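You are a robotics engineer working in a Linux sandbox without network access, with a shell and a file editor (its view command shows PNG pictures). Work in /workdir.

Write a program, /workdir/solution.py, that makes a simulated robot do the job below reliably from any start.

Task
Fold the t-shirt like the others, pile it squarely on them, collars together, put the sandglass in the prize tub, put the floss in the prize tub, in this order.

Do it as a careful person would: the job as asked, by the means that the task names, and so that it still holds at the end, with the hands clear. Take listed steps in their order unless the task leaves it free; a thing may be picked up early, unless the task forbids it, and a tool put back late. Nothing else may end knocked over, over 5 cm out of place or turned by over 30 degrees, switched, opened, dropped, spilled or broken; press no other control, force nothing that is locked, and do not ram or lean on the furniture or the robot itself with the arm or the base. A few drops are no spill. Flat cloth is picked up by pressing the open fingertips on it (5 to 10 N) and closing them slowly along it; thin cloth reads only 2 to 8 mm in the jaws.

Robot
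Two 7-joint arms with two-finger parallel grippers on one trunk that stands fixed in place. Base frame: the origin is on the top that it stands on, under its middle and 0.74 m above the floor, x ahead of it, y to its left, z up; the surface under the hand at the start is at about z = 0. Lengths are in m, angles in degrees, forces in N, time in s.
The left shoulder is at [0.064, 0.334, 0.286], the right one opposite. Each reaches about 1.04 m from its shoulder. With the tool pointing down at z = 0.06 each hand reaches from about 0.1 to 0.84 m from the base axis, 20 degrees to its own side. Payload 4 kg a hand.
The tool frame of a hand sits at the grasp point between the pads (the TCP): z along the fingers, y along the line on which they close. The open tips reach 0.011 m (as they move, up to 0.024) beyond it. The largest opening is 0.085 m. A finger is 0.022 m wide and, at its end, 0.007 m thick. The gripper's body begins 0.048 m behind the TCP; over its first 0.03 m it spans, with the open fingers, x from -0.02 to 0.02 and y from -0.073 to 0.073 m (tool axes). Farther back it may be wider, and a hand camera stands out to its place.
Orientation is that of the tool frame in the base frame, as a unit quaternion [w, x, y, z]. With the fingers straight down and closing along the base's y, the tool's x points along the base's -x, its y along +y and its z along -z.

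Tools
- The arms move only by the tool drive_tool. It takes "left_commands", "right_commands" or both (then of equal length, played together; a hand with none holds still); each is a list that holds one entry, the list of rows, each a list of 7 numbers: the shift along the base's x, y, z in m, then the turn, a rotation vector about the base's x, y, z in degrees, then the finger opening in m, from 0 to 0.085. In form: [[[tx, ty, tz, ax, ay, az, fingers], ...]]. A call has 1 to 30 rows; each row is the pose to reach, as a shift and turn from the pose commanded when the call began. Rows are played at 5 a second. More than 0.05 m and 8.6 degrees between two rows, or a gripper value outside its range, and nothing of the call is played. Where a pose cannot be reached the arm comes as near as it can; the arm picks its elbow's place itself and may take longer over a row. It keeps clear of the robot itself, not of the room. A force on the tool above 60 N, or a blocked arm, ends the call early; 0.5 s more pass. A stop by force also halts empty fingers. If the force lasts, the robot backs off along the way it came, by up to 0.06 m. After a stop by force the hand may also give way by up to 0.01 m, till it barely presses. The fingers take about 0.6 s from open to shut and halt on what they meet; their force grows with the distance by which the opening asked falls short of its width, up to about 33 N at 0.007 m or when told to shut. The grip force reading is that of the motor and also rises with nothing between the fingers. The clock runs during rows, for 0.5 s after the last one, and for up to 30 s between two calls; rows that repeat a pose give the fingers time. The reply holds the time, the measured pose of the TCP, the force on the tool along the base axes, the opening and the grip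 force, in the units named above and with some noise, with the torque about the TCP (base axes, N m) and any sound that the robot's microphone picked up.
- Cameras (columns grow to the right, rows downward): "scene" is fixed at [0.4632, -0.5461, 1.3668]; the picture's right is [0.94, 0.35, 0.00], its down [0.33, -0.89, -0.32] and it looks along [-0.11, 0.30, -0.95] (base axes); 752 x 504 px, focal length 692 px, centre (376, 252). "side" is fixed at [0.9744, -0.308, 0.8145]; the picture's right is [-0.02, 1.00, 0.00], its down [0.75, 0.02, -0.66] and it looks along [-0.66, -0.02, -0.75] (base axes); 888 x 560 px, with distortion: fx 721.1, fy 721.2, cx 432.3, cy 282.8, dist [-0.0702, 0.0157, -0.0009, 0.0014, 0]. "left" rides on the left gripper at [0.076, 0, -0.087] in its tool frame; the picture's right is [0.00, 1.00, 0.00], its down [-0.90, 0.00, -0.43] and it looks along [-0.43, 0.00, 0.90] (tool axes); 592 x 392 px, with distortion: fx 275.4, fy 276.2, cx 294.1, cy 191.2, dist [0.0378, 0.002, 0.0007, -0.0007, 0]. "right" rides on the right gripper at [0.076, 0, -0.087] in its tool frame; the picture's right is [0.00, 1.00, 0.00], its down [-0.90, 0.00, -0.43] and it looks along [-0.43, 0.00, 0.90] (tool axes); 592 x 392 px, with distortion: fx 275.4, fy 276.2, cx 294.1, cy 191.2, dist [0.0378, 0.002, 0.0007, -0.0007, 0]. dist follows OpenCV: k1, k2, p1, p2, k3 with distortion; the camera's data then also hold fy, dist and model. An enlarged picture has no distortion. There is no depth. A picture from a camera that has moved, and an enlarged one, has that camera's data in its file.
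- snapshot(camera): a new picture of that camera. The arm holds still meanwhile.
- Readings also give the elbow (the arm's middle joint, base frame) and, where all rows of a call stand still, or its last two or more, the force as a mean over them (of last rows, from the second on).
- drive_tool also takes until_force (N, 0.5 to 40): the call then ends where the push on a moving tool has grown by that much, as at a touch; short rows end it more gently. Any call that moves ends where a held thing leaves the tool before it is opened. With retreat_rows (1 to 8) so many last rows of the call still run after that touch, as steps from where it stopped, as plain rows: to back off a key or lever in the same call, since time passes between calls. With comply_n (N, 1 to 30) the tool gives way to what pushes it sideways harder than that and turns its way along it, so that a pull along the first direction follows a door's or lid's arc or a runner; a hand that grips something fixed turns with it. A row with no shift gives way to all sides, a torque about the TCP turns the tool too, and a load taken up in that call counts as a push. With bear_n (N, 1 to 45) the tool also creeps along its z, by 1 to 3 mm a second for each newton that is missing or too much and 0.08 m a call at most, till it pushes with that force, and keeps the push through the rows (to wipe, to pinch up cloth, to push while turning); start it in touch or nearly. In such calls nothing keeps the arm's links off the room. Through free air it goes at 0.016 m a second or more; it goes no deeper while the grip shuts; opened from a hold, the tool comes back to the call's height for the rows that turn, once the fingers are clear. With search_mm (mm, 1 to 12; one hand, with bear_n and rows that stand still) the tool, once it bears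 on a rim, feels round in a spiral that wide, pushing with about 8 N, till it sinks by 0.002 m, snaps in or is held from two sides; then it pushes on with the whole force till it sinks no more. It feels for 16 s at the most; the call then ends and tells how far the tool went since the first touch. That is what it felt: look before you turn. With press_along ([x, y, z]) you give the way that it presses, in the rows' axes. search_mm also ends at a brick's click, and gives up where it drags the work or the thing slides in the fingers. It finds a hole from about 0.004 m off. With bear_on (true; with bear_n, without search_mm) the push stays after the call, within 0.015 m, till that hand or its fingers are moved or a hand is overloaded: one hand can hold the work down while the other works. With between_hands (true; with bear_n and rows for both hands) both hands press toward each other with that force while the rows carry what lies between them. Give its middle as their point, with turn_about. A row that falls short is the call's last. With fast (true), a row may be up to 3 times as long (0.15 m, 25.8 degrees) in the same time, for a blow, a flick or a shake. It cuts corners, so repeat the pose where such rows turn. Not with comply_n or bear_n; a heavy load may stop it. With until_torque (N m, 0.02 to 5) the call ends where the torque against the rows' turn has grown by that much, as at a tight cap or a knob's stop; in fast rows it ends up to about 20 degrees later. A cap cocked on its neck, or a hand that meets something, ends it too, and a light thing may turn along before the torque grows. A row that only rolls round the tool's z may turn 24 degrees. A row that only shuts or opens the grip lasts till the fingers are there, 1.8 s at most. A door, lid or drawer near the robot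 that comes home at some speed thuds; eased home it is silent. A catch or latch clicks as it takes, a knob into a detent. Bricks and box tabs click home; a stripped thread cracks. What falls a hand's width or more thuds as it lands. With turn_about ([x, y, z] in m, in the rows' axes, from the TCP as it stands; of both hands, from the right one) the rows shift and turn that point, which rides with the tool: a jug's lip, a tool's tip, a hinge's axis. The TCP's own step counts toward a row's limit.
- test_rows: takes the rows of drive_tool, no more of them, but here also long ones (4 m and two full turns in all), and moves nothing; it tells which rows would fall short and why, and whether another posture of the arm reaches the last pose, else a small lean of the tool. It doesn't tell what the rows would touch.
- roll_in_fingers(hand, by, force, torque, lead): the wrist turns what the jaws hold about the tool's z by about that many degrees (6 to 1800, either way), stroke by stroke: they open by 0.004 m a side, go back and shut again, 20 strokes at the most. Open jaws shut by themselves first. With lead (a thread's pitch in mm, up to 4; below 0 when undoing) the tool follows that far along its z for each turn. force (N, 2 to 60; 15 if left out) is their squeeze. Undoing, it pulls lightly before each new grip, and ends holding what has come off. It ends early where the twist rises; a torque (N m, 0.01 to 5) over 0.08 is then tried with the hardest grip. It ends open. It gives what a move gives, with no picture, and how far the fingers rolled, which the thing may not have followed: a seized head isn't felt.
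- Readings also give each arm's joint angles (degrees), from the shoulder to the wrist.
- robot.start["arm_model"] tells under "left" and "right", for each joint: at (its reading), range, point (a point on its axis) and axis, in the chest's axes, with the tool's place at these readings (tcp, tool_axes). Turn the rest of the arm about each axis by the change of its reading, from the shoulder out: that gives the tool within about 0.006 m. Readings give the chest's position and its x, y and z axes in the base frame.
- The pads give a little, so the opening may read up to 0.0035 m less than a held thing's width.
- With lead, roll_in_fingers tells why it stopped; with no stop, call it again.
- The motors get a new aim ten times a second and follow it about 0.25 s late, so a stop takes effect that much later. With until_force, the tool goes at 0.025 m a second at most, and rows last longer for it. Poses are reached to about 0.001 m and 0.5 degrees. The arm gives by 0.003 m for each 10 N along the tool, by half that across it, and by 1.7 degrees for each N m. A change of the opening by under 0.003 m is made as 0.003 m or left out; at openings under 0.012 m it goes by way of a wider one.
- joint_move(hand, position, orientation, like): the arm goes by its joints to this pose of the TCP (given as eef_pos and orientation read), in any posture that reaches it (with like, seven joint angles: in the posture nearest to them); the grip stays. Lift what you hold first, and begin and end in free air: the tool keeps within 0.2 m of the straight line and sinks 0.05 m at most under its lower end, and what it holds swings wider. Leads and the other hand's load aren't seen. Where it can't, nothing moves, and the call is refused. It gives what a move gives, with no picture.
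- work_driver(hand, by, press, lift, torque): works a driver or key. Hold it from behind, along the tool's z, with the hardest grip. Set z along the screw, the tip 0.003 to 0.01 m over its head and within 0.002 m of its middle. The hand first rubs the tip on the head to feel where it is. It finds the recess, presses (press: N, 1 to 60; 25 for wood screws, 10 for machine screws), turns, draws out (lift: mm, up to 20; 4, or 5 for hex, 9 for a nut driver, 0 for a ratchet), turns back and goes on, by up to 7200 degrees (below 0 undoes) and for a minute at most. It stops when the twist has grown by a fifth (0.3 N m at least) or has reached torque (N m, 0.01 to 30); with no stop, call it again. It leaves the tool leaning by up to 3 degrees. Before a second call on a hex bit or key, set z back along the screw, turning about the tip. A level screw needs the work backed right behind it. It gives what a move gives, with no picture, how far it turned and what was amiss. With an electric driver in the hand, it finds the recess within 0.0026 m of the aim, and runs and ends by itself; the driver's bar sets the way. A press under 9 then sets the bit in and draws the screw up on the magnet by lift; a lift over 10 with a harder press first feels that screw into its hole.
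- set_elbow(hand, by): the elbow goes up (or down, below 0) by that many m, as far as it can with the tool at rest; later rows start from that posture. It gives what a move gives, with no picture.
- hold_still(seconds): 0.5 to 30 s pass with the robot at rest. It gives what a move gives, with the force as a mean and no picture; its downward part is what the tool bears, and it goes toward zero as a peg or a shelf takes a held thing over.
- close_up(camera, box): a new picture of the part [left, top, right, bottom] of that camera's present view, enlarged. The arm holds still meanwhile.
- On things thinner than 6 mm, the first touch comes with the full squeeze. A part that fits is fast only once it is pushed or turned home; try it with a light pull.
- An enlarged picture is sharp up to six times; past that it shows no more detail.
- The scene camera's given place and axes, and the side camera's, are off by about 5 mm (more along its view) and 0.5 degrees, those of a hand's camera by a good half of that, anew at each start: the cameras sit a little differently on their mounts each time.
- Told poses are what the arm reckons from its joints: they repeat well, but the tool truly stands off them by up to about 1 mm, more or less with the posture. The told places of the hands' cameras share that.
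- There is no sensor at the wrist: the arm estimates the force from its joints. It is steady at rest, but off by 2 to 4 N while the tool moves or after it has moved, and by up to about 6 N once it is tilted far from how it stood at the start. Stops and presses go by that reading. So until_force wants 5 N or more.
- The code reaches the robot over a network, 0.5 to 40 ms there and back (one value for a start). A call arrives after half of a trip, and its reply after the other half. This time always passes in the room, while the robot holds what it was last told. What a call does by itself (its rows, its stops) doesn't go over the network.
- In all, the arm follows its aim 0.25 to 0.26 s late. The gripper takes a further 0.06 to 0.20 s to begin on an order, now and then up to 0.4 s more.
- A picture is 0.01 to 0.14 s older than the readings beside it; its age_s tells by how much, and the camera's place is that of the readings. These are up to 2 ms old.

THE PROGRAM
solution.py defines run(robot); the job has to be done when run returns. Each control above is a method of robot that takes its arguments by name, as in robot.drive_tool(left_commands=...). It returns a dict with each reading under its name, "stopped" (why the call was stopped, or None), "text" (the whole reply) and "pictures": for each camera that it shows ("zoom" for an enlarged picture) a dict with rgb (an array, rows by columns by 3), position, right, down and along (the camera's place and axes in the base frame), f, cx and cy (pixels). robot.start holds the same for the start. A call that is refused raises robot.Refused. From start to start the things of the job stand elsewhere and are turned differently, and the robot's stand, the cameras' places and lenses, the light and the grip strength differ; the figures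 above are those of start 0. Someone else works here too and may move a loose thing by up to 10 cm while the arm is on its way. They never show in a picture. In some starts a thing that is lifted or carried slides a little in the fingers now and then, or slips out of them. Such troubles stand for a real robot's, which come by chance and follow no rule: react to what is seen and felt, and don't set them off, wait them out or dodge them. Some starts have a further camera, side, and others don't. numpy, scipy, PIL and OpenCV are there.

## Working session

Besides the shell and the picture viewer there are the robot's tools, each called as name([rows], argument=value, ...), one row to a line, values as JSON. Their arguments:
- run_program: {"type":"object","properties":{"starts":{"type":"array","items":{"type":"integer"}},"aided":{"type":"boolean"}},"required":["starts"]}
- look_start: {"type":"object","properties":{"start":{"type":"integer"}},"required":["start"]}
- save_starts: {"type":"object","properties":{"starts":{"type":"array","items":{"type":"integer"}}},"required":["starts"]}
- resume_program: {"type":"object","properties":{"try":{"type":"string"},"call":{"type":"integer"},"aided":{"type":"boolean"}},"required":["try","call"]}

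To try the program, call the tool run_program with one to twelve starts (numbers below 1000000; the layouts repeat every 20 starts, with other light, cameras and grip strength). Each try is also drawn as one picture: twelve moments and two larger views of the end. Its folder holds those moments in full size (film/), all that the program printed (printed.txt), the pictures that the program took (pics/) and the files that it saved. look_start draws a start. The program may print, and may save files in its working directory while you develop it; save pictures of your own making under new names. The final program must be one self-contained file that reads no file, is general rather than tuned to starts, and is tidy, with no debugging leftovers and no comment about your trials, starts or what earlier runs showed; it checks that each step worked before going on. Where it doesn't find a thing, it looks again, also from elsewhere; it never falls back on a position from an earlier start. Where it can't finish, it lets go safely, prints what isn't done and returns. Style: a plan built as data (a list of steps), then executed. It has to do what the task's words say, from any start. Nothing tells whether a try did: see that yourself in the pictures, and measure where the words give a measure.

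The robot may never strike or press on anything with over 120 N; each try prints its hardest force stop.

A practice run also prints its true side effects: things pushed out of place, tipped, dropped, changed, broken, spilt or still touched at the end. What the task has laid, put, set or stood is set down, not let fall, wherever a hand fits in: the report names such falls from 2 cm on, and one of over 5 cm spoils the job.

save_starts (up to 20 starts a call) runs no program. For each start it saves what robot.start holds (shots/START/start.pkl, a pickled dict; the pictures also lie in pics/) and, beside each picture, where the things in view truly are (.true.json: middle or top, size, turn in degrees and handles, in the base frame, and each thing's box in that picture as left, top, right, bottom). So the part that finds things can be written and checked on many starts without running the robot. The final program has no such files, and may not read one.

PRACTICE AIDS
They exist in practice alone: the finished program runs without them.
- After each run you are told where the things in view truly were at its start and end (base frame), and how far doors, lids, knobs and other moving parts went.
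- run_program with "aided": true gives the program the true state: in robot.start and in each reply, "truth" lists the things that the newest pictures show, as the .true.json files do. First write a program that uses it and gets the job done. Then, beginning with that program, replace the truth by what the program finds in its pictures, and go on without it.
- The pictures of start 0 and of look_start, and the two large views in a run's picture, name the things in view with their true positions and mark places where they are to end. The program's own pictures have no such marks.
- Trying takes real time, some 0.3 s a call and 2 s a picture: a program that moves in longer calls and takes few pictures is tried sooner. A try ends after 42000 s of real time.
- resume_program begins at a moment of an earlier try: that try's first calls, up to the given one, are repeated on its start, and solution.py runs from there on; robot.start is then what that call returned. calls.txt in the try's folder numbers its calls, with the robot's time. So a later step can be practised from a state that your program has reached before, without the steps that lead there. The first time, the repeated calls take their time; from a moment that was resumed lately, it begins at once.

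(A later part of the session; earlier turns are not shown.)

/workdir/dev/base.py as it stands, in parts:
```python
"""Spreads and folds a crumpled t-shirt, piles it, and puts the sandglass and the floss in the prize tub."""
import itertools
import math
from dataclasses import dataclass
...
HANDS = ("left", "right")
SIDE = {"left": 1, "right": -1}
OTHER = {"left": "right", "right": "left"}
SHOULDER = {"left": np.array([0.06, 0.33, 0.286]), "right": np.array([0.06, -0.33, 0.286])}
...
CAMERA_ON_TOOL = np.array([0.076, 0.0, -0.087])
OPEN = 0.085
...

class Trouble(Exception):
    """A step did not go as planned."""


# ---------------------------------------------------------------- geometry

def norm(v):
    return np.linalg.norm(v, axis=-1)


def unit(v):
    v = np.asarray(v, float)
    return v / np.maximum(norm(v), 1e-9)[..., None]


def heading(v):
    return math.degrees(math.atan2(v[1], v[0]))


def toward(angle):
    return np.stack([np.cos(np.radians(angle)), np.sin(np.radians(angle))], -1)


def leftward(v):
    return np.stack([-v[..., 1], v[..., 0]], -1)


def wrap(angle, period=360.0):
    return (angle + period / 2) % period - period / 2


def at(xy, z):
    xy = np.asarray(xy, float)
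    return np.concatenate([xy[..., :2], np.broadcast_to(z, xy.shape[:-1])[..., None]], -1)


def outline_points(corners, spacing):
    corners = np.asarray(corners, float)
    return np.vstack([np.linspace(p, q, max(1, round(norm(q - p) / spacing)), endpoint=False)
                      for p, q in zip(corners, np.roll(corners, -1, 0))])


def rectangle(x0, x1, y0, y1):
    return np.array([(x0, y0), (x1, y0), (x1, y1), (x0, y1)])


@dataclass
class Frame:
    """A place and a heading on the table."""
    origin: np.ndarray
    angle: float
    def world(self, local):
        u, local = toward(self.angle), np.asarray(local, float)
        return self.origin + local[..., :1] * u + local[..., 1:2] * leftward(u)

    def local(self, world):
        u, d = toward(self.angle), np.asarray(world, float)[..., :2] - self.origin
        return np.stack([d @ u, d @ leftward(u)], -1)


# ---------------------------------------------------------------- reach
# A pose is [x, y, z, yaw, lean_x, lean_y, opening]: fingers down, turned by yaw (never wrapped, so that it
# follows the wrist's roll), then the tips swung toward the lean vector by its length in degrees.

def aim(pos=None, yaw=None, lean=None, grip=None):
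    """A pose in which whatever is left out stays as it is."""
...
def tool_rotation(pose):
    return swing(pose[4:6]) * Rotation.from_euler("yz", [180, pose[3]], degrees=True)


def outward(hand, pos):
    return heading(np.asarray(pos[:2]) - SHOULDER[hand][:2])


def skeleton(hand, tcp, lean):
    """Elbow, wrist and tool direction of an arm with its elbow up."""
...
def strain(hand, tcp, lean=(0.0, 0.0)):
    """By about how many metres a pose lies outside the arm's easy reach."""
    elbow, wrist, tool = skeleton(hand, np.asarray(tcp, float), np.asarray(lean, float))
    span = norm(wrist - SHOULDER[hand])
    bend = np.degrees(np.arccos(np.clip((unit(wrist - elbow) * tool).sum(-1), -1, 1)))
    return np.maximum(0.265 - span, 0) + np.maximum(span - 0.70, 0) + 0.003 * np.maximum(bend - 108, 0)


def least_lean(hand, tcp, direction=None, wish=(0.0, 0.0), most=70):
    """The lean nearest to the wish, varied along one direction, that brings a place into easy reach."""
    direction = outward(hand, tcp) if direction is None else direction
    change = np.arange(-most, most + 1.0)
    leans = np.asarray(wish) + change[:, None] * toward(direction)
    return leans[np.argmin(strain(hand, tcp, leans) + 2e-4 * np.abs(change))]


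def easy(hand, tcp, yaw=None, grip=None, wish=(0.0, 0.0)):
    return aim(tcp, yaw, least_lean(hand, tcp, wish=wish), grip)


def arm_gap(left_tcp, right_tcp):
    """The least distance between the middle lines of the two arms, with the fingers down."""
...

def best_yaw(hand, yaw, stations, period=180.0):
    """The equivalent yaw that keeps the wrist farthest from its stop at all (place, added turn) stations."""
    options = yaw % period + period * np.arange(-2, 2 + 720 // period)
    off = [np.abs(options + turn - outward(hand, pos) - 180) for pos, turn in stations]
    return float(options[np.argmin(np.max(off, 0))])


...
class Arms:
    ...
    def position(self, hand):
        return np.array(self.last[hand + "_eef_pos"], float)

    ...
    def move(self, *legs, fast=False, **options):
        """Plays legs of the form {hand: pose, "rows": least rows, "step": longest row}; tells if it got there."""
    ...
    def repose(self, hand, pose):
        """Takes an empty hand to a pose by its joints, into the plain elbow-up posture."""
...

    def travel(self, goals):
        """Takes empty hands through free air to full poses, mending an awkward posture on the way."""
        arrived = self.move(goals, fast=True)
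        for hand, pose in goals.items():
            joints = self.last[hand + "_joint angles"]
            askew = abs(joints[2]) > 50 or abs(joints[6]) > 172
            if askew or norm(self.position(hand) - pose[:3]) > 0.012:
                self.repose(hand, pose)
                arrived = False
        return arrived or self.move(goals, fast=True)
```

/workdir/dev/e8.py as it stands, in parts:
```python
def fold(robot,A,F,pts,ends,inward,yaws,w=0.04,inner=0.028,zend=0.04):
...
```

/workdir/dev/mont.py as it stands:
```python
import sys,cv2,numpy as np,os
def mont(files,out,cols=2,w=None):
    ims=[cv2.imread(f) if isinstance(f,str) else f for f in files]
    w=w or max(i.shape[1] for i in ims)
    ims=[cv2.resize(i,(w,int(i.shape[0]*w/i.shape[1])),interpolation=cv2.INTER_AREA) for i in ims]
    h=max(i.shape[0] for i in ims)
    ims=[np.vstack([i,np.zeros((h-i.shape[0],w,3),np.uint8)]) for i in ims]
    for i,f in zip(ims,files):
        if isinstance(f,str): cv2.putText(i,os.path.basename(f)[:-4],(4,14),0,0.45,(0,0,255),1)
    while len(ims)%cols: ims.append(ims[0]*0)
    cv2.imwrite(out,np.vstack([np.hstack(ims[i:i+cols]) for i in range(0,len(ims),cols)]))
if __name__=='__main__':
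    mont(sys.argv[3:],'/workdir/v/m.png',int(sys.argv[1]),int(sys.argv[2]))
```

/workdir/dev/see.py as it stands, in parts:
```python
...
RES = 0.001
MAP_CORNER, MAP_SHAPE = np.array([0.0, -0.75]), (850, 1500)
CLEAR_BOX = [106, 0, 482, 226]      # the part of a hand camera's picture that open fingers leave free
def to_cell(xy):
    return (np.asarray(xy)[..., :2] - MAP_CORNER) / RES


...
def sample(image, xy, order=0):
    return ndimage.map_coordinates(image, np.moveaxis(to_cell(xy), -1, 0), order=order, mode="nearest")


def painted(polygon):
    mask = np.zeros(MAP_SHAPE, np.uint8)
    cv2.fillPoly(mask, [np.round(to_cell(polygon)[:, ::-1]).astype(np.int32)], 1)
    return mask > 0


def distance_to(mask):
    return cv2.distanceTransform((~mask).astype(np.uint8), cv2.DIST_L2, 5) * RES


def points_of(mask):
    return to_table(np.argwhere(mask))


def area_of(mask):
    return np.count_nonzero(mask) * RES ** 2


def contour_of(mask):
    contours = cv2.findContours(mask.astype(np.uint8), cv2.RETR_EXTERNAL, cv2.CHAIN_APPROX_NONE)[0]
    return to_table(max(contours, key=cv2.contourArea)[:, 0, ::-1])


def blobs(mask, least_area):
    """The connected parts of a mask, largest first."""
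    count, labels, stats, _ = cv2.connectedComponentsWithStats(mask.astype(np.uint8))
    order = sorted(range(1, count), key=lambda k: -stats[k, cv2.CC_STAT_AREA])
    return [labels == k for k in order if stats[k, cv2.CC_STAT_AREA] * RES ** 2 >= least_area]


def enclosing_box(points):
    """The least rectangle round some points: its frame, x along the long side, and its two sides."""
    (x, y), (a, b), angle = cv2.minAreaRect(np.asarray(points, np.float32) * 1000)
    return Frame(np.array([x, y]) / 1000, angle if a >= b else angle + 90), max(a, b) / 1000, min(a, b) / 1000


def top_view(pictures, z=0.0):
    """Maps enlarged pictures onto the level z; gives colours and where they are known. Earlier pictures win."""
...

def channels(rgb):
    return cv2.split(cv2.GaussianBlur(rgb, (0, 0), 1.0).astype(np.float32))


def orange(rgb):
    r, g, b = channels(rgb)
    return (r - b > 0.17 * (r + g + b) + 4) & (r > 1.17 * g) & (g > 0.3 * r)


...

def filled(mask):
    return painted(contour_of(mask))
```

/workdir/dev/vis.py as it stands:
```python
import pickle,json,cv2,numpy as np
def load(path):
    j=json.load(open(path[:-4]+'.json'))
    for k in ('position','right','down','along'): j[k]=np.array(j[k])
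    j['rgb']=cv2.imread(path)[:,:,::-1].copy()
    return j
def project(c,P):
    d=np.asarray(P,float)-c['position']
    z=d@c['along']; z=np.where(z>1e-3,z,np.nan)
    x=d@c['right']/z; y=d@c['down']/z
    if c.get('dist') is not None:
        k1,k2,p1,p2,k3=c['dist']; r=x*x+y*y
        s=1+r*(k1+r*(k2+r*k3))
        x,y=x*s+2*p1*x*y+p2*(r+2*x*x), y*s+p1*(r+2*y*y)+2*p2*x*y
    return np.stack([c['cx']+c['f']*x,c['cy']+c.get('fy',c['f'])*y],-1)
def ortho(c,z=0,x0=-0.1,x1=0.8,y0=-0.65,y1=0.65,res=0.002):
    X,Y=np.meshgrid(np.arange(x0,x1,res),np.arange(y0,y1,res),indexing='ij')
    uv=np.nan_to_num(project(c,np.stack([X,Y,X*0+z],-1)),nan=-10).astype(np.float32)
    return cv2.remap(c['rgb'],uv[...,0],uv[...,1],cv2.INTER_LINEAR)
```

View /workdir/v/m.png

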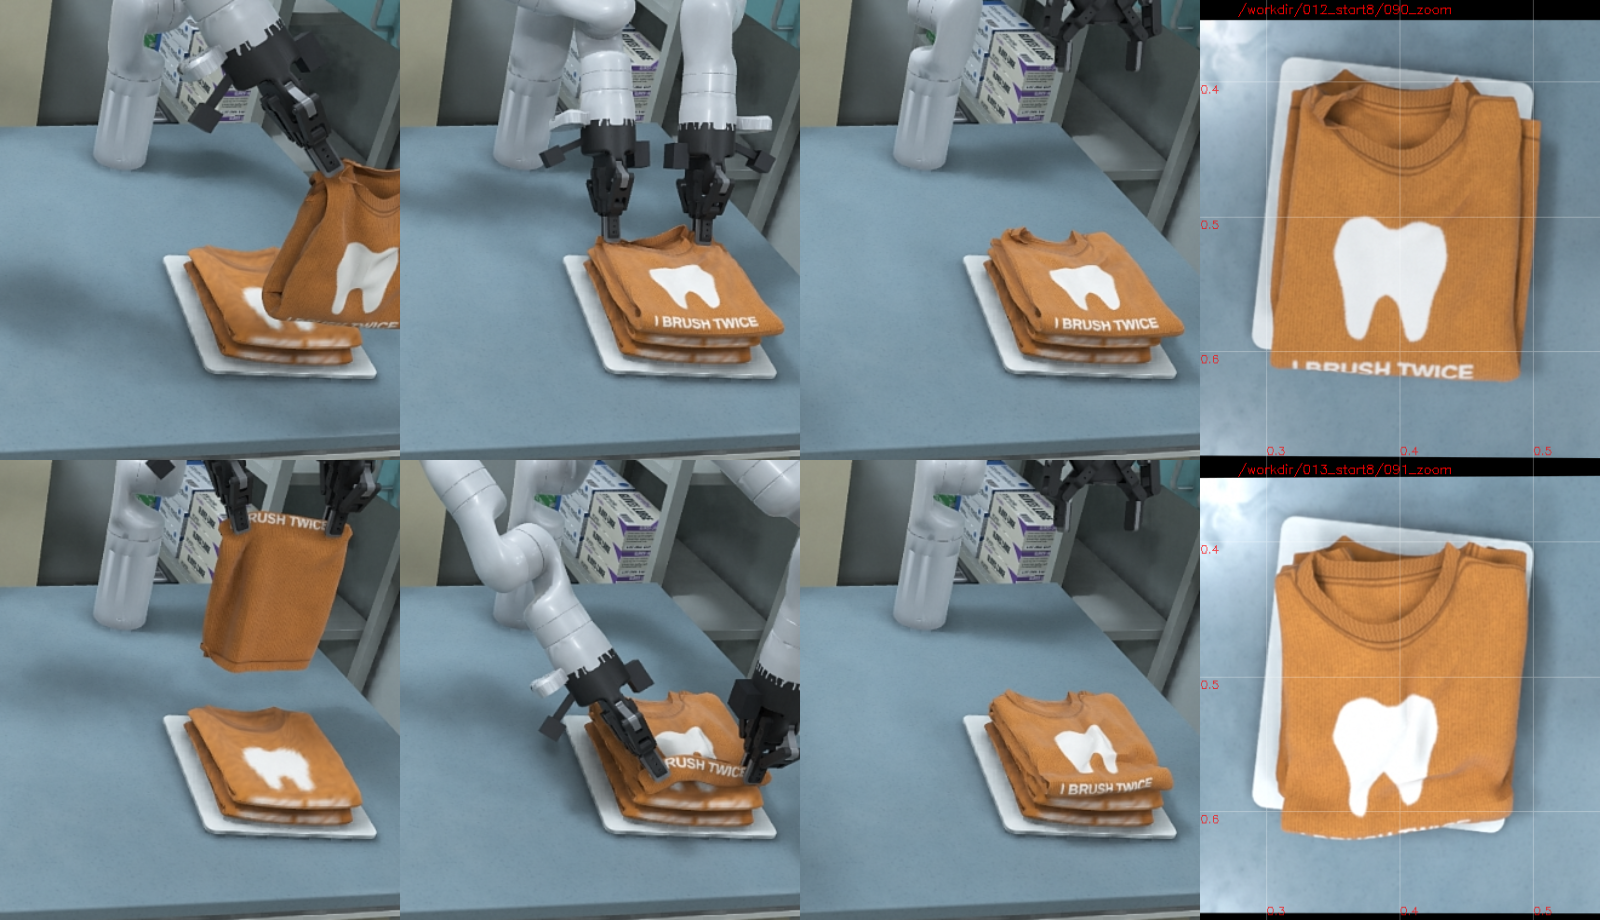

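```bash
cd /workdir; cat > dev/col.py <<'E'
import glob,json,sys
sys.path.insert(0,'dev')
from vis import *
exec(open('dev/base.py').read()); exec(open('dev/see.py').read())
for d in sorted(glob.glob('runs/007_start*')):
    z=sorted(glob.glob(d+'/pics/*zoom.png')); ts=json.load(open(d+'/truth1.json'))
    T={t['name']:t for t in ts if 'centre' in t}
    out=[]
    for k in (0,1):
        p=load(z[k]); rgb,seen=top_view([p])
        zone=seen&painted(rectangle(0.2,0.6,-0.45,0.45))&~orange(rgb)
        tab=np.median(rgb[zone],0); out.append(tab.astype(int).tolist())
        if k==0:
            fl=np.median(rgb[seen&painted(rectangle(0.78,0.85,-0.3,0.3))],0) if (seen&painted(rectangle(0.78,0.85,-0.3,0.3))).any() else tab*np.nan
            o=np.median(rgb[orange(rgb)&seen],0)/tab; out.append(('or',np.round(o,2).tolist()))
    p=load(z[3])
    def col(P):
        u,v=project(p,np.array(P)).round().astype(int); 
        if not (2<v<p['rgb'].shape[0]-3): return None
        return np.round(np.median(p['rgb'][v-2:v+3,u-2:u+3].reshape(-1,3),0)/tab,2).tolist()
    out+=[('sg',col(T['sandglass']['centre'][:2]+[0.076])),('fl',col(T['floss']['centre'][:2]+[0.048])),('tub',col(T['prize tub']['centre'][:2]+[0.006]))]
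    print(d[-2:],*out)
E
python3 dev/col.py; python3 dev/mont.py 4 440 $(for s in 20 21 27 32; do ls runs/007_start$s/pics/*zoom.png | tail -4; done)
```

```text
20 [136, 159, 166] ('or', [1.33, 0.76, 0.36]) [132, 160, 169] ('sg', [0.82, 0.55, 0.91]) ('fl', [0.51, 0.74, 1.11]) ('tub', [0.89, 1.13, 0.84])
21 [105, 122, 133] ('or', [1.32, 0.71, 0.32]) [107, 125, 134] ('sg', [1.01, 0.67, 1.13]) ('fl', [0.6, 0.85, 1.3]) ('tub', [0.53, 0.86, 0.53])
22 [177, 209, 225] ('or', [1.32, 0.74, 0.36]) [128, 150, 157] ('sg', [1.04, 0.69, 1.13]) ('fl', [0.52, 0.77, 1.17]) ('tub', [0.77, 1.13, 0.75])
23 [141, 166, 164] ('or', [1.34, 0.76, 0.35]) [114, 139, 144] ('sg', [1.26, 0.81, 1.37]) ('fl', [0.57, 0.9, 1.38]) ('tub', [1.04, 1.37, 0.98])
25 [123, 134, 132] ('or', [1.42, 0.78, 0.35]) [131, 152, 152] ('sg', [0.98, 0.66, 1.11]) ('fl', [0.48, 0.71, 1.08]) ('tub', [0.92, 1.3, 0.87])
27 [121, 143, 156] ('or', [1.36, 0.74, 0.34]) [118, 139, 148] ('sg', [0.97, 0.63, 1.12]) ('fl', [0.39, 0.59, 0.93]) ('tub', [0.63, 0.98, 0.62])
30 [158, 178, 185] ('or', [1.26, 0.72, 0.34]) [138, 156, 158] ('sg', [1.04, 0.69, 1.16]) ('fl', [0.41, 0.67, 1.04]) ('tub', [0.59, 0.92, 0.58])
32 [117, 136, 142] ('or', [1.41, 0.78, 0.36]) [99, 133, 152] ('sg', [1.03, 0.68, 1.12]) ('fl', [0.49, 0.8, 1.23]) ('tub', None)
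33 [112, 134, 150] ('or', [1.44, 0.78, 0.36]) [114, 140, 155] ('sg', [1.1, 0.73, 1.2]) ('fl', [0.46, 0.69, 1.06]) ('tub', [0.93, 1.19, 0.87])
34 [161, 189, 196] ('or', [1.35, 0.75, 0.35]) [106, 131, 141] ('sg', [1.06, 0.7, 1.17]) ('fl', [0.78, 0.98, 1.38]) ('tub', [0.58, 0.96, 0.59])
37 [127, 151, 158] ('or', [1.29, 0.7, 0.32]) [129, 151, 155] ('sg', [1.11, 0.72, 1.23]) ('fl', [0.53, 0.85, 1.28]) ('tub', [0.69, 1.13, 0.71])
39 [121, 142, 152] ('or', [1.37, 0.75, 0.34]) [117, 134, 143] ('sg', None) ('fl', [0.58, 0.81, 1.17]) ('tub', [0.55, 0.94, 0.56])
```

View /workdir/v/m.png

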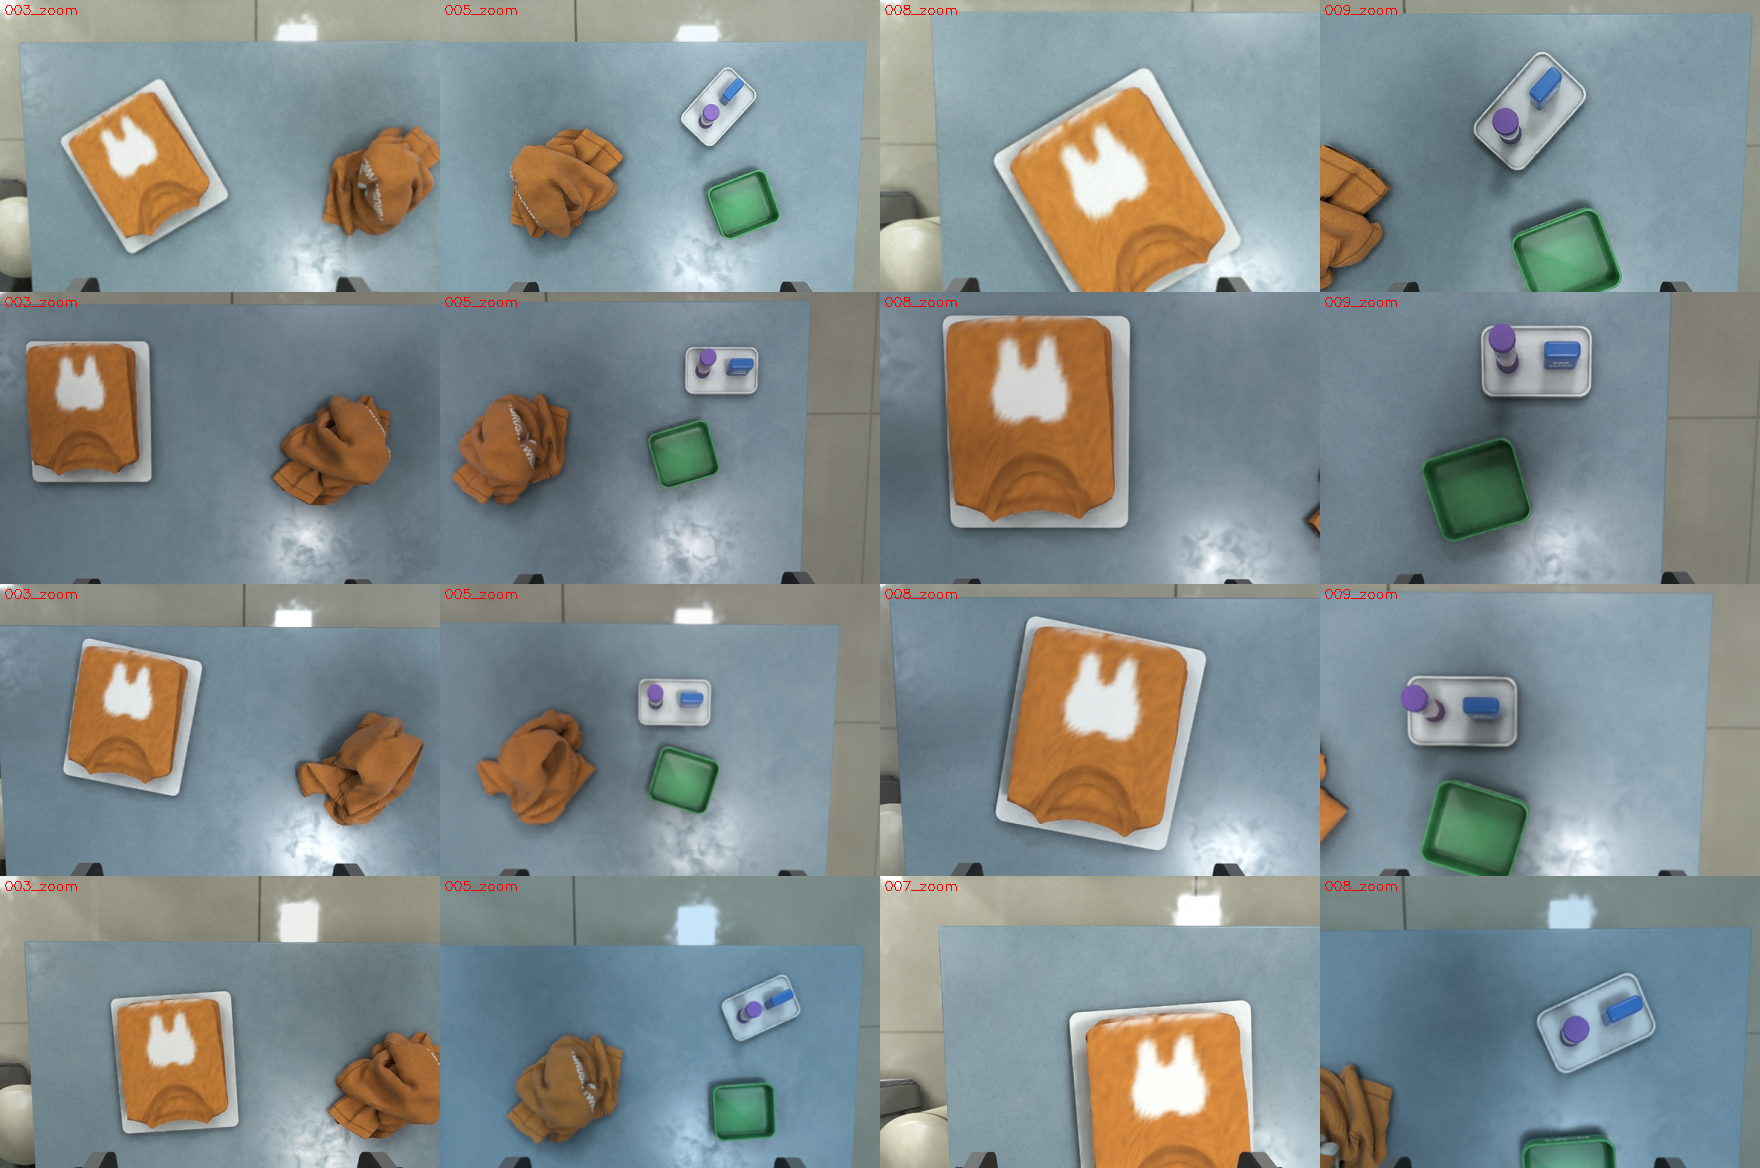

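```bash
cd /workdir; python3 - <<'E'
s=open('dev/base.py').read()
s=s.replace('''class Trouble(Exception):
    """A step did not go as planned."""
''','''class Trouble(Exception):
    """A step did not go as planned and may be tried again."""


class Spoiled(Trouble):
    """The shirt has to be spread anew."""
''')
s=s.replace('''def rectangle(x0, x1, y0, y1):
    return np.array([(x0, y0), (x1, y0), (x1, y1), (x0, y1)])
''','''def rectangle(x0, x1, y0, y1):
    return np.array([(x0, y0), (x1, y0), (x1, y1), (x0, y1)])


def mirrored(half):
    half = np.asarray(half, float)
    return np.vstack([half, half[::-1] * (1, -1)])
''')
s=s.replace('''    return np.maximum(0.265 - span, 0) + np.maximum(span - 0.70, 0) + 0.003 * np.maximum(bend - 108, 0)
''','''    elbow_out = ((elbow - SHOULDER[hand])[..., :2] * unit((wrist - SHOULDER[hand])[..., :2])).sum(-1)
    return (np.maximum(0.25 - span, 0) + np.maximum(span - 0.70, 0) + 0.003 * np.maximum(bend - 108, 0)
            + 0.7 * np.maximum(0.04 - elbow_out, 0))
''')
s=s.replace('''def easy(hand, tcp, yaw=None, grip=None, wish=(0.0, 0.0)):
    return aim(tcp, yaw, least_lean(hand, tcp, wish=wish), grip)
''','''def within_wrist(hand, pos, yaw):
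    return float(np.clip(yaw, outward(hand, pos) + 15, outward(hand, pos) + 345))


def easy(hand, tcp, yaw, grip=None, lean=0.0):
    """A pose at this place, as near to the yaw and the outward lean as the arm easily allows."""
    wish = lean * toward(outward(hand, tcp))
    return aim(tcp, within_wrist(hand, tcp, yaw), least_lean(hand, tcp, wish=wish), grip)
''')
s=s.replace('''def best_yaw(''','''def effort(frame, stations):
    """How awkward some (weight, height, {hand: point in the frame}) stations are for the arms."""
    total = 0.0
    for weight, z, points in stations:
        tcp = {hand: at(frame.world(point), z) for hand, point in points.items()}
        total = total + weight * sum(strain(hand, tcp[hand]) for hand in tcp)
        if len(tcp) == 2:
            wanted = np.minimum(0.17, norm(tcp["left"] - tcp["right"]) - 0.005)
            total = total + np.maximum(wanted - arm_gap(tcp["left"], tcp["right"]), 0)
    return total


def best_yaw(''')
s=s.replace('''@dataclass
class Frame:''','''@dataclass
class Frame:''')
s=s.replace('''        return np.stack([d @ u, d @ leftward(u)], -1)
''','''        return np.stack([d @ u, d @ leftward(u)], -1)

    def ahead(self, distance):
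        return Frame(self.world((distance, 0.0)), self.angle)


TABLE = Frame(np.zeros(2), 0.0)
''')
i=s.index('    def travel(self, goals):')
s=s[:i]+'''    def raise_elbow(self, hand):
        pose = self.pose[hand]
        droop = skeleton(hand, pose[:3], pose[4:6])[0][2] - self.last[hand + "_elbow"][2]
        if droop > 0.025:
            with contextlib.suppress(self.robot.Refused):
                self.last = self.robot.set_elbow(hand=hand, by=float(droop))

    def travel(self, goals):
        """Takes the hands through free air to full poses, mending an awkward posture on the way."""
        legs = goals, {hand: aim() for hand in goals}
        arrived = self.move(*legs, fast=True)
        for hand, pose in goals.items():
            self.raise_elbow(hand)
            joints = self.last[hand + "_joint angles"]
            if abs(joints[2]) > 70 or joints[1] < -15 or norm(self.position(hand) - pose[:3]) > 0.012:
                self.repose(hand, pose)
                arrived = False
        return arrived or self.move(*legs, fast=True)

'''
s=s.replace('import itertools\n','import contextlib\nimport itertools\n')
open('dev/base.py','w').write(s)

s=open('dev/see.py').read()
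i=s.index('def channels(rgb):')
s=s[:i]+'''def filled(mask):
    return painted(contour_of(mask))


def grown(mask, margin):
    return distance_to(mask) <= margin


def hues(rgb):
    """The logarithms of red over green and of blue over green."""
    r, g, b = cv2.split(np.log(cv2.GaussianBlur(rgb, (0, 0), 1.0).astype(np.float32) + 4))
    return r - g, b - g


def table_colour(rgb):
    colour = np.median(rgb.reshape(-1, 3), 0)
    red, blue_ = hues(rgb.astype(np.float32) * np.float32(128 / colour))
    return np.median(rgb[np.hypot(red, blue_) < 0.12], 0)


# These tests take pictures that are balanced so that the table looks grey.

def orange(rgb):
    red, blue_ = hues(rgb)
    return (red > 0.26) & (red - blue_ > 0.6)


def green(rgb):
    red, blue_ = hues(rgb)
    return (red < -0.1) & (blue_ < -0.14)


def purple(rgb):
    red, blue_ = hues(rgb)
    return (red > 0.2) & (blue_ > 0.22)


def blue(rgb):
    red, blue_ = hues(rgb)
    return (red < -0.17) & (blue_ > 0.2)


def far_edge(rgb, seen):
    """Where the grey of the table ends, along x."""
    middle = seen & painted(rectangle(0.4, 0.85, -0.4, 0.4))
    red, blue_ = hues(rgb)
    grey = middle & (np.abs(red - blue_) < 0.13)
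    rows = np.flatnonzero(grey.sum(1) > 0.45 * np.maximum(middle.sum(1), 100))
    return rows.max() * RES + MAP_CORNER[0] if len(rows) else 0.6


def print_on(mask, cloth):
    """The white print: the largest hole in a patch of cloth."""
    holes = blobs(mask & ~cloth, 0.0008)
    return holes[0] if holes else np.zeros(MAP_SHAPE, bool)

'''
open('dev/see.py','w').write(s)
E
cat > dev/shirt.py <<'E'

# ---------------------------------------------------------------- the shirt
# The shirt's frame has its origin in the middle of the hem and its x toward the collar.

NECK = [(0.378, 0.135), (0.41, 0.062), (0.425, 0.051), (0.408, 0.0)]
BODY = mirrored([(0.0, 0.158), (0.247, 0.158)] + NECK)
SHIRT = mirrored([(0.0, 0.158), (0.247, 0.158), (0.222, 0.184), (0.292, 0.243)] + NECK)
HALF_WIDTH = 0.093      # of a folded shirt
HAND_SPREAD = 0.065     # the two hands hold a folded shirt this far from its middle line
PACKET = rectangle(0.0, 0.207, -HALF_WIDTH, HALF_WIDTH)

FOLD_STATIONS = [
    (1.0, 0.03, {"left": (0.02, -0.15), "right": (0.3, -0.2)}),
    (1.0, 0.03, {"right": (0.02, 0.15), "left": (0.3, 0.2)}),
    (1.0, 0.03, {"left": (0.4, HAND_SPREAD), "right": (0.4, -HAND_SPREAD)}),
    (1.0, 0.03, {"left": (0.015, HAND_SPREAD), "right": (0.015, -HAND_SPREAD)}),
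]


def folded(outline, sides):
    """An outline with the given sides (-1 right, 1 left) folded in."""
    points = outline_points(outline, 0.004)
    points[:, 1] = np.clip(points[:, 1], -HALF_WIDTH if -1 in sides else -1, HALF_WIDTH if 1 in sides else 1)
    return points


@dataclass
class Match:
    """How an outline lies on the cloth: the share of it that is covered, and the cloth's share outside it."""
    frame: Frame
    cover: float
    stray: float


class Cloth:
    """The loose shirt as seen from above."""

    def __init__(self, blob):
        self.mask = filled(blob)
        self.print = print_on(self.mask, blob)
        self.points, self.contour = points_of(self.mask), contour_of(self.mask)
        self.centre = self.points.mean(0)

    def tip_near(self, place, within=0.045):
        """The outermost point of the cloth near a place."""
        away = norm(self.contour - place)
        near = self.contour[away <= max(within, away.min() + 0.01)]
        return near[np.argmax(near @ unit(place - self.centre))]

    def tip_grip(self, tip):
        """Where to pinch a tip, and the heading from there into the cloth."""
        inward = unit(self.points[norm(self.points - tip) < 0.05].mean(0) - tip)
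        return tip + 0.018 * inward, heading(inward)

    def extent(self, frame, axis, sign, band):
        """How far the cloth reaches along one of a frame's axes, within a band of the other."""
        local = frame.local(self.points)
        inside = local[(local[:, 1 - axis] >= min(band)) & (local[:, 1 - axis] <= max(band))]
        if len(inside) < 50:
            raise Spoiled("there is no cloth where the shirt should lie")
        return sign * np.percentile(sign * inside[:, axis], 99.8)

    def match(self, core, whole, angles):
        """Lays an outline on the cloth; what is in the whole but not in its core may be tucked away."""
        middle = core.mean(0)
        rim = np.vstack([outline_points(core, 0.008), outline_points(whole, 0.008)])
        x, y = np.mgrid[-0.1:0.5:0.016, -0.26:0.26:0.016]
        inner = np.array([p for p in zip(x.flat, y.flat) if cv2.pointPolygonTest(np.float32(whole), p, False) > 0])
        signed = distance_to(self.mask) - distance_to(~self.mask)
        near_edge, soft_mask = np.exp(-(signed / 0.009) ** 2), np.clip(0.5 - signed / 0.016, 0, 1)

        def score(frame):
            return 0.5 * sample(near_edge, frame.world(rim), 1).mean(-1) + sample(soft_mask, frame.world(inner), 1).mean(-1)

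        shifts = np.array(list(itertools.product(np.arange(-0.06, 0.061, 0.012), repeat=2)))
        guesses = []
        for angle in angles:
            origins = Frame(self.centre + shifts, angle).world(-middle)
            scores = score(Frame(origins[:, None], angle))
            guesses.append((scores.max(), *origins[np.argmax(scores)] * 200, angle))
        fits = [optimize.minimize(lambda p: -score(Frame(p[:2] / 200, p[2])), guess[1:], method="Nelder-Mead",
                                  options={"initial_simplex": guess[1:] + np.eye(4, 3), "xatol": 0.05})
                for guess in sorted(guesses)[-4:]]
        x, y, angle = min(fits, key=lambda fit: fit.fun).x
        frame = Frame(np.array([x, y]) / 200, wrap(angle))
        core_mask = painted(frame.world(core))
        stray = self.mask & ~grown(painted(frame.world(whole)), 0.012)
        return Match(frame, area_of(core_mask & grown(self.mask, 0.006)) / area_of(core_mask),
                     area_of(stray) / area_of(core_mask))


@dataclass
class Pile:
    """The folded shirts: the frame is in their middle, with x from the collars to the fold."""
    frame: Frame
    length: float
    width: float
    top: float

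    def zone(self, margin):
        a, b = self.length / 2 + margin, self.width / 2 + margin
        return painted(self.frame.world(rectangle(-a, a, -b, b)))


def folded_shirts(rgb, seen):
    """The patches of a top view that are wholly in view and look like a folded shirt, each with its print."""
    cloth, found = orange(rgb) & seen, []
    for blob in blobs(cloth, 0.015):
        mask = filled(blob)
        frame, length, width = enclosing_box(contour_of(mask))
        tooth = print_on(mask, cloth)
        if tooth.any() and area_of(mask) > 0.83 * length * width and 0.15 < width < length < 0.28:
            found.append((mask, tooth))
    return found


# ---------------------------------------------------------------- looking

class Eyes:
    """Takes pictures with the hands' cameras."""

    def __init__(self, robot, arms):
        self.robot, self.arms, self.gain = robot, arms, {}

    def picture(self, hand, box=CLEAR_BOX):
        picture = dict(self.robot.close_up(camera=hand, box=box)["pictures"]["zoom"])
        rgb = np.asarray(picture["rgb"], np.uint8)
        if hand not in self.gain:
            self.gain[hand] = 110 / table_colour(rgb)
        picture["rgb"] = np.clip(rgb * self.gain[hand], 0, 255).astype(np.uint8)
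        return picture

    @staticmethod
    def pose_above(hand, xy, height):
        """The pose that has the camera over a place, as high as asked or as the arm reaches."""
        options = []
        for z, lean in itertools.product(np.arange(height, height - 0.2, -0.02), (12, 20, 5)):
            pose = aim((0, 0, 0), 180.0, (lean, 0.0))
            pose[:3] = at(xy, max(z, 0.26)) - tool_rotation(pose).apply(CAMERA_ON_TOOL)
            options.append((strain(hand, pose[:3], pose[4:6]) + 0.1 * (height - z) + 0.0005 * abs(lean - 12), pose))
        return min(options, key=lambda option: option[0])[1]

    def look(self, hand, xy, height):
        """A picture from above a place, with the other hand out of the way."""
        pose = self.pose_above(hand, xy, height)
        if self.arms.pose[hand][6] > 0 and not self.arms.laden[hand]:
            pose[6] = OPEN
        self.arms.travel({hand: pose, OTHER[hand]: rest_pose(OTHER[hand])})
        return self.picture(hand)

    def look_with_both(self, x, spread):
        goals = {hand: self.pose_above(hand, (x, SIDE[hand] * spread), 0.63) for hand in HANDS}
        for pose in goals.values():
            pose[6] = OPEN
        self.arms.travel(goals)
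        return [self.picture(hand) for hand in HANDS]


def rest_pose(hand):
    return aim((0.46, SIDE[hand] * 0.37, 0.26), 180.0, (0.0, 0.0))

E
cat > dev/t1.py <<'E'
import glob,json,sys,time
sys.path.insert(0,'dev')
from vis import *
for f in ('base','see','shirt'): exec(open(f'dev/{f}.py').read())
def bal(p,g=None):
    g=110/table_colour(p['rgb']) if g is None else g
    p['rgb']=np.clip(p['rgb']*g,0,255).astype(np.uint8); return p
if __name__=='__main__':
  for d in sorted(glob.glob('runs/007_start*')):
    z=sorted(glob.glob(d+'/pics/*zoom.png'))
    rgb,seen=top_view([bal(load(z[0])),bal(load(z[1]))])
    rgb2,seen2=top_view([bal(load(z[1])),bal(load(z[0]))])
    print(d[-2:],round(far_edge(rgb,seen),3),[[round(area_of(b)*1e4,1) for b in blobs(c(rgb)&seen,0.00005)] for c in (orange,green,purple,blue)],[(round(area_of(m)*1e4),round(area_of(t)*1e4)) for m,t in folded_shirts(rgb,seen)])
  from mont import mont
  ims=[]
  for f in [sorted(glob.glob(f'runs/006_start{s}/pics/*zoom.png'))[-1] for s in (0,1,2,3,5,6,7,8)]+['runs/008_start8/pics/031_zoom.png']:
    rgb,seen=top_view([bal(load(f))],0.004)
    c=Cloth(blobs(orange(rgb)&seen,0.01)[0]); t=time.time()
    m=c.match(BODY,SHIRT,range(0,360,6)); print(f,round(m.cover,3),round(m.stray,3),m.frame,round(time.time()-t,2))
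    im=rgb[:,:,::-1].copy(); cv2.polylines(im,[to_cell(m.frame.world(SHIRT))[:,::-1].astype(np.int32)],True,(255,0,0),2)
    ims.append(im[100:750,400:1150])
  mont(ims,'v/m.png',5,360)
E
python3 dev/t1.py
```

```text
20 0.679 [[np.float64(358.6), np.float64(283.7)], [np.float64(128.6)], [np.float64(7.0)], [np.float64(7.0)]] [(426, 67)]
21 0.724 [[np.float64(377.4), np.float64(303.2)], [np.float64(125.6)], [np.float64(7.0), np.float64(0.8)], [np.float64(6.8)]] [(441, 63)]
22 0.726 [[np.float64(347.0), np.float64(296.6)], [np.float64(127.4)], [np.float64(7.0), np.float64(0.6)], [np.float64(6.6)]] [(414, 67)]
23 0.678 [[np.float64(357.3), np.float64(273.0)], [np.float64(127.0)], [np.float64(6.9), np.float64(1.0)], [np.float64(7.1)]] [(422, 65)]
25 0.632 [[np.float64(362.8), np.float64(293.2)], [np.float64(110.9)], [np.float64(5.4)], [np.float64(9.9)]] [(430, 67)]
27 0.673 [[np.float64(365.9), np.float64(292.0)], [np.float64(125.6)], [np.float64(6.5)], [np.float64(6.9)]] [(429, 63)]
30 0.731 [[np.float64(365.0), np.float64(303.7)], [np.float64(126.2)], [np.float64(7.1), np.float64(0.8)], [np.float64(6.9)]] [(432, 68)]
32 0.633 [[np.float64(361.9), np.float64(309.5)], [np.float64(129.0)], [np.float64(7.0)], [np.float64(6.6)]] [(428, 67)]
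33 0.747 [[np.float64(361.8), np.float64(292.2)], [np.float64(106.8)], [np.float64(5.8)], [np.float64(8.1)]] [(425, 63)]
34 0.731 [[np.float64(369.9), np.float64(294.0)], [np.float64(125.1)], [np.float64(7.1), np.float64(0.9)], [np.float64(6.6)]] [(436, 66)]
37 0.73 [[np.float64(373.2), np.float64(286.0)], [np.float64(128.4)], [np.float64(7.1), np.float64(0.5)], [np.float64(3.3)]] [(437, 64)]
39 0.73 [[np.float64(374.7), np.float64(294.4)], [np.float64(125.0)], [np.float64(7.1), np.float64(1.0)], [np.float64(7.0)]] [(439, 64)]
runs/006_start0/pics/018_zoom.png 0.611 0.023 Frame(origin=array([ 0.71392931, -0.23701611]), angle=np.float64(134.88505732997146)) 0.44
runs/006_start1/pics/018_zoom.png 0.469 0.0 Frame(origin=array([0.79048579, 0.09138004]), angle=np.float64(-172.1429514549298)) 0.51
runs/006_start2/pics/018_zoom.png 0.476 0.002 Frame(origin=array([ 0.67502001, -0.11545402]), angle=np.float64(144.95744353698996)) 0.47
runs/006_start3/pics/018_zoom.png 0.497 0.001 Frame(origin=array([0.69752158, 0.09751077]), angle=np.float64(-123.11814822638496)) 0.37
runs/006_start5/pics/018_zoom.png 0.479 0.001 Frame(origin=array([ 0.66559887, -0.11796273]), angle=np.float64(130.95253059193448)) 0.43
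runs/006_start6/pics/018_zoom.png 0.445 0.209 Frame(origin=array([ 0.70348501, -0.10765943]), angle=np.float64(149.56330884109082)) 0.43
runs/006_start7/pics/018_zoom.png 0.403 0.05 Frame(origin=array([ 0.7208896, -0.1812249]), angle=np.float64(125.83152362518672)) 0.41
runs/006_start8/pics/018_zoom.png 0.857 0.035 Frame(origin=array([0.41784596, 0.2200953 ]), angle=np.float64(-94.7680703257206)) 0.4
runs/008_start8/pics/031_zoom.png 0.999 0.0 Frame(origin=array([ 0.23770138, -0.00104614]), angle=np.float64(-0.7295472096928961)) 0.38
```

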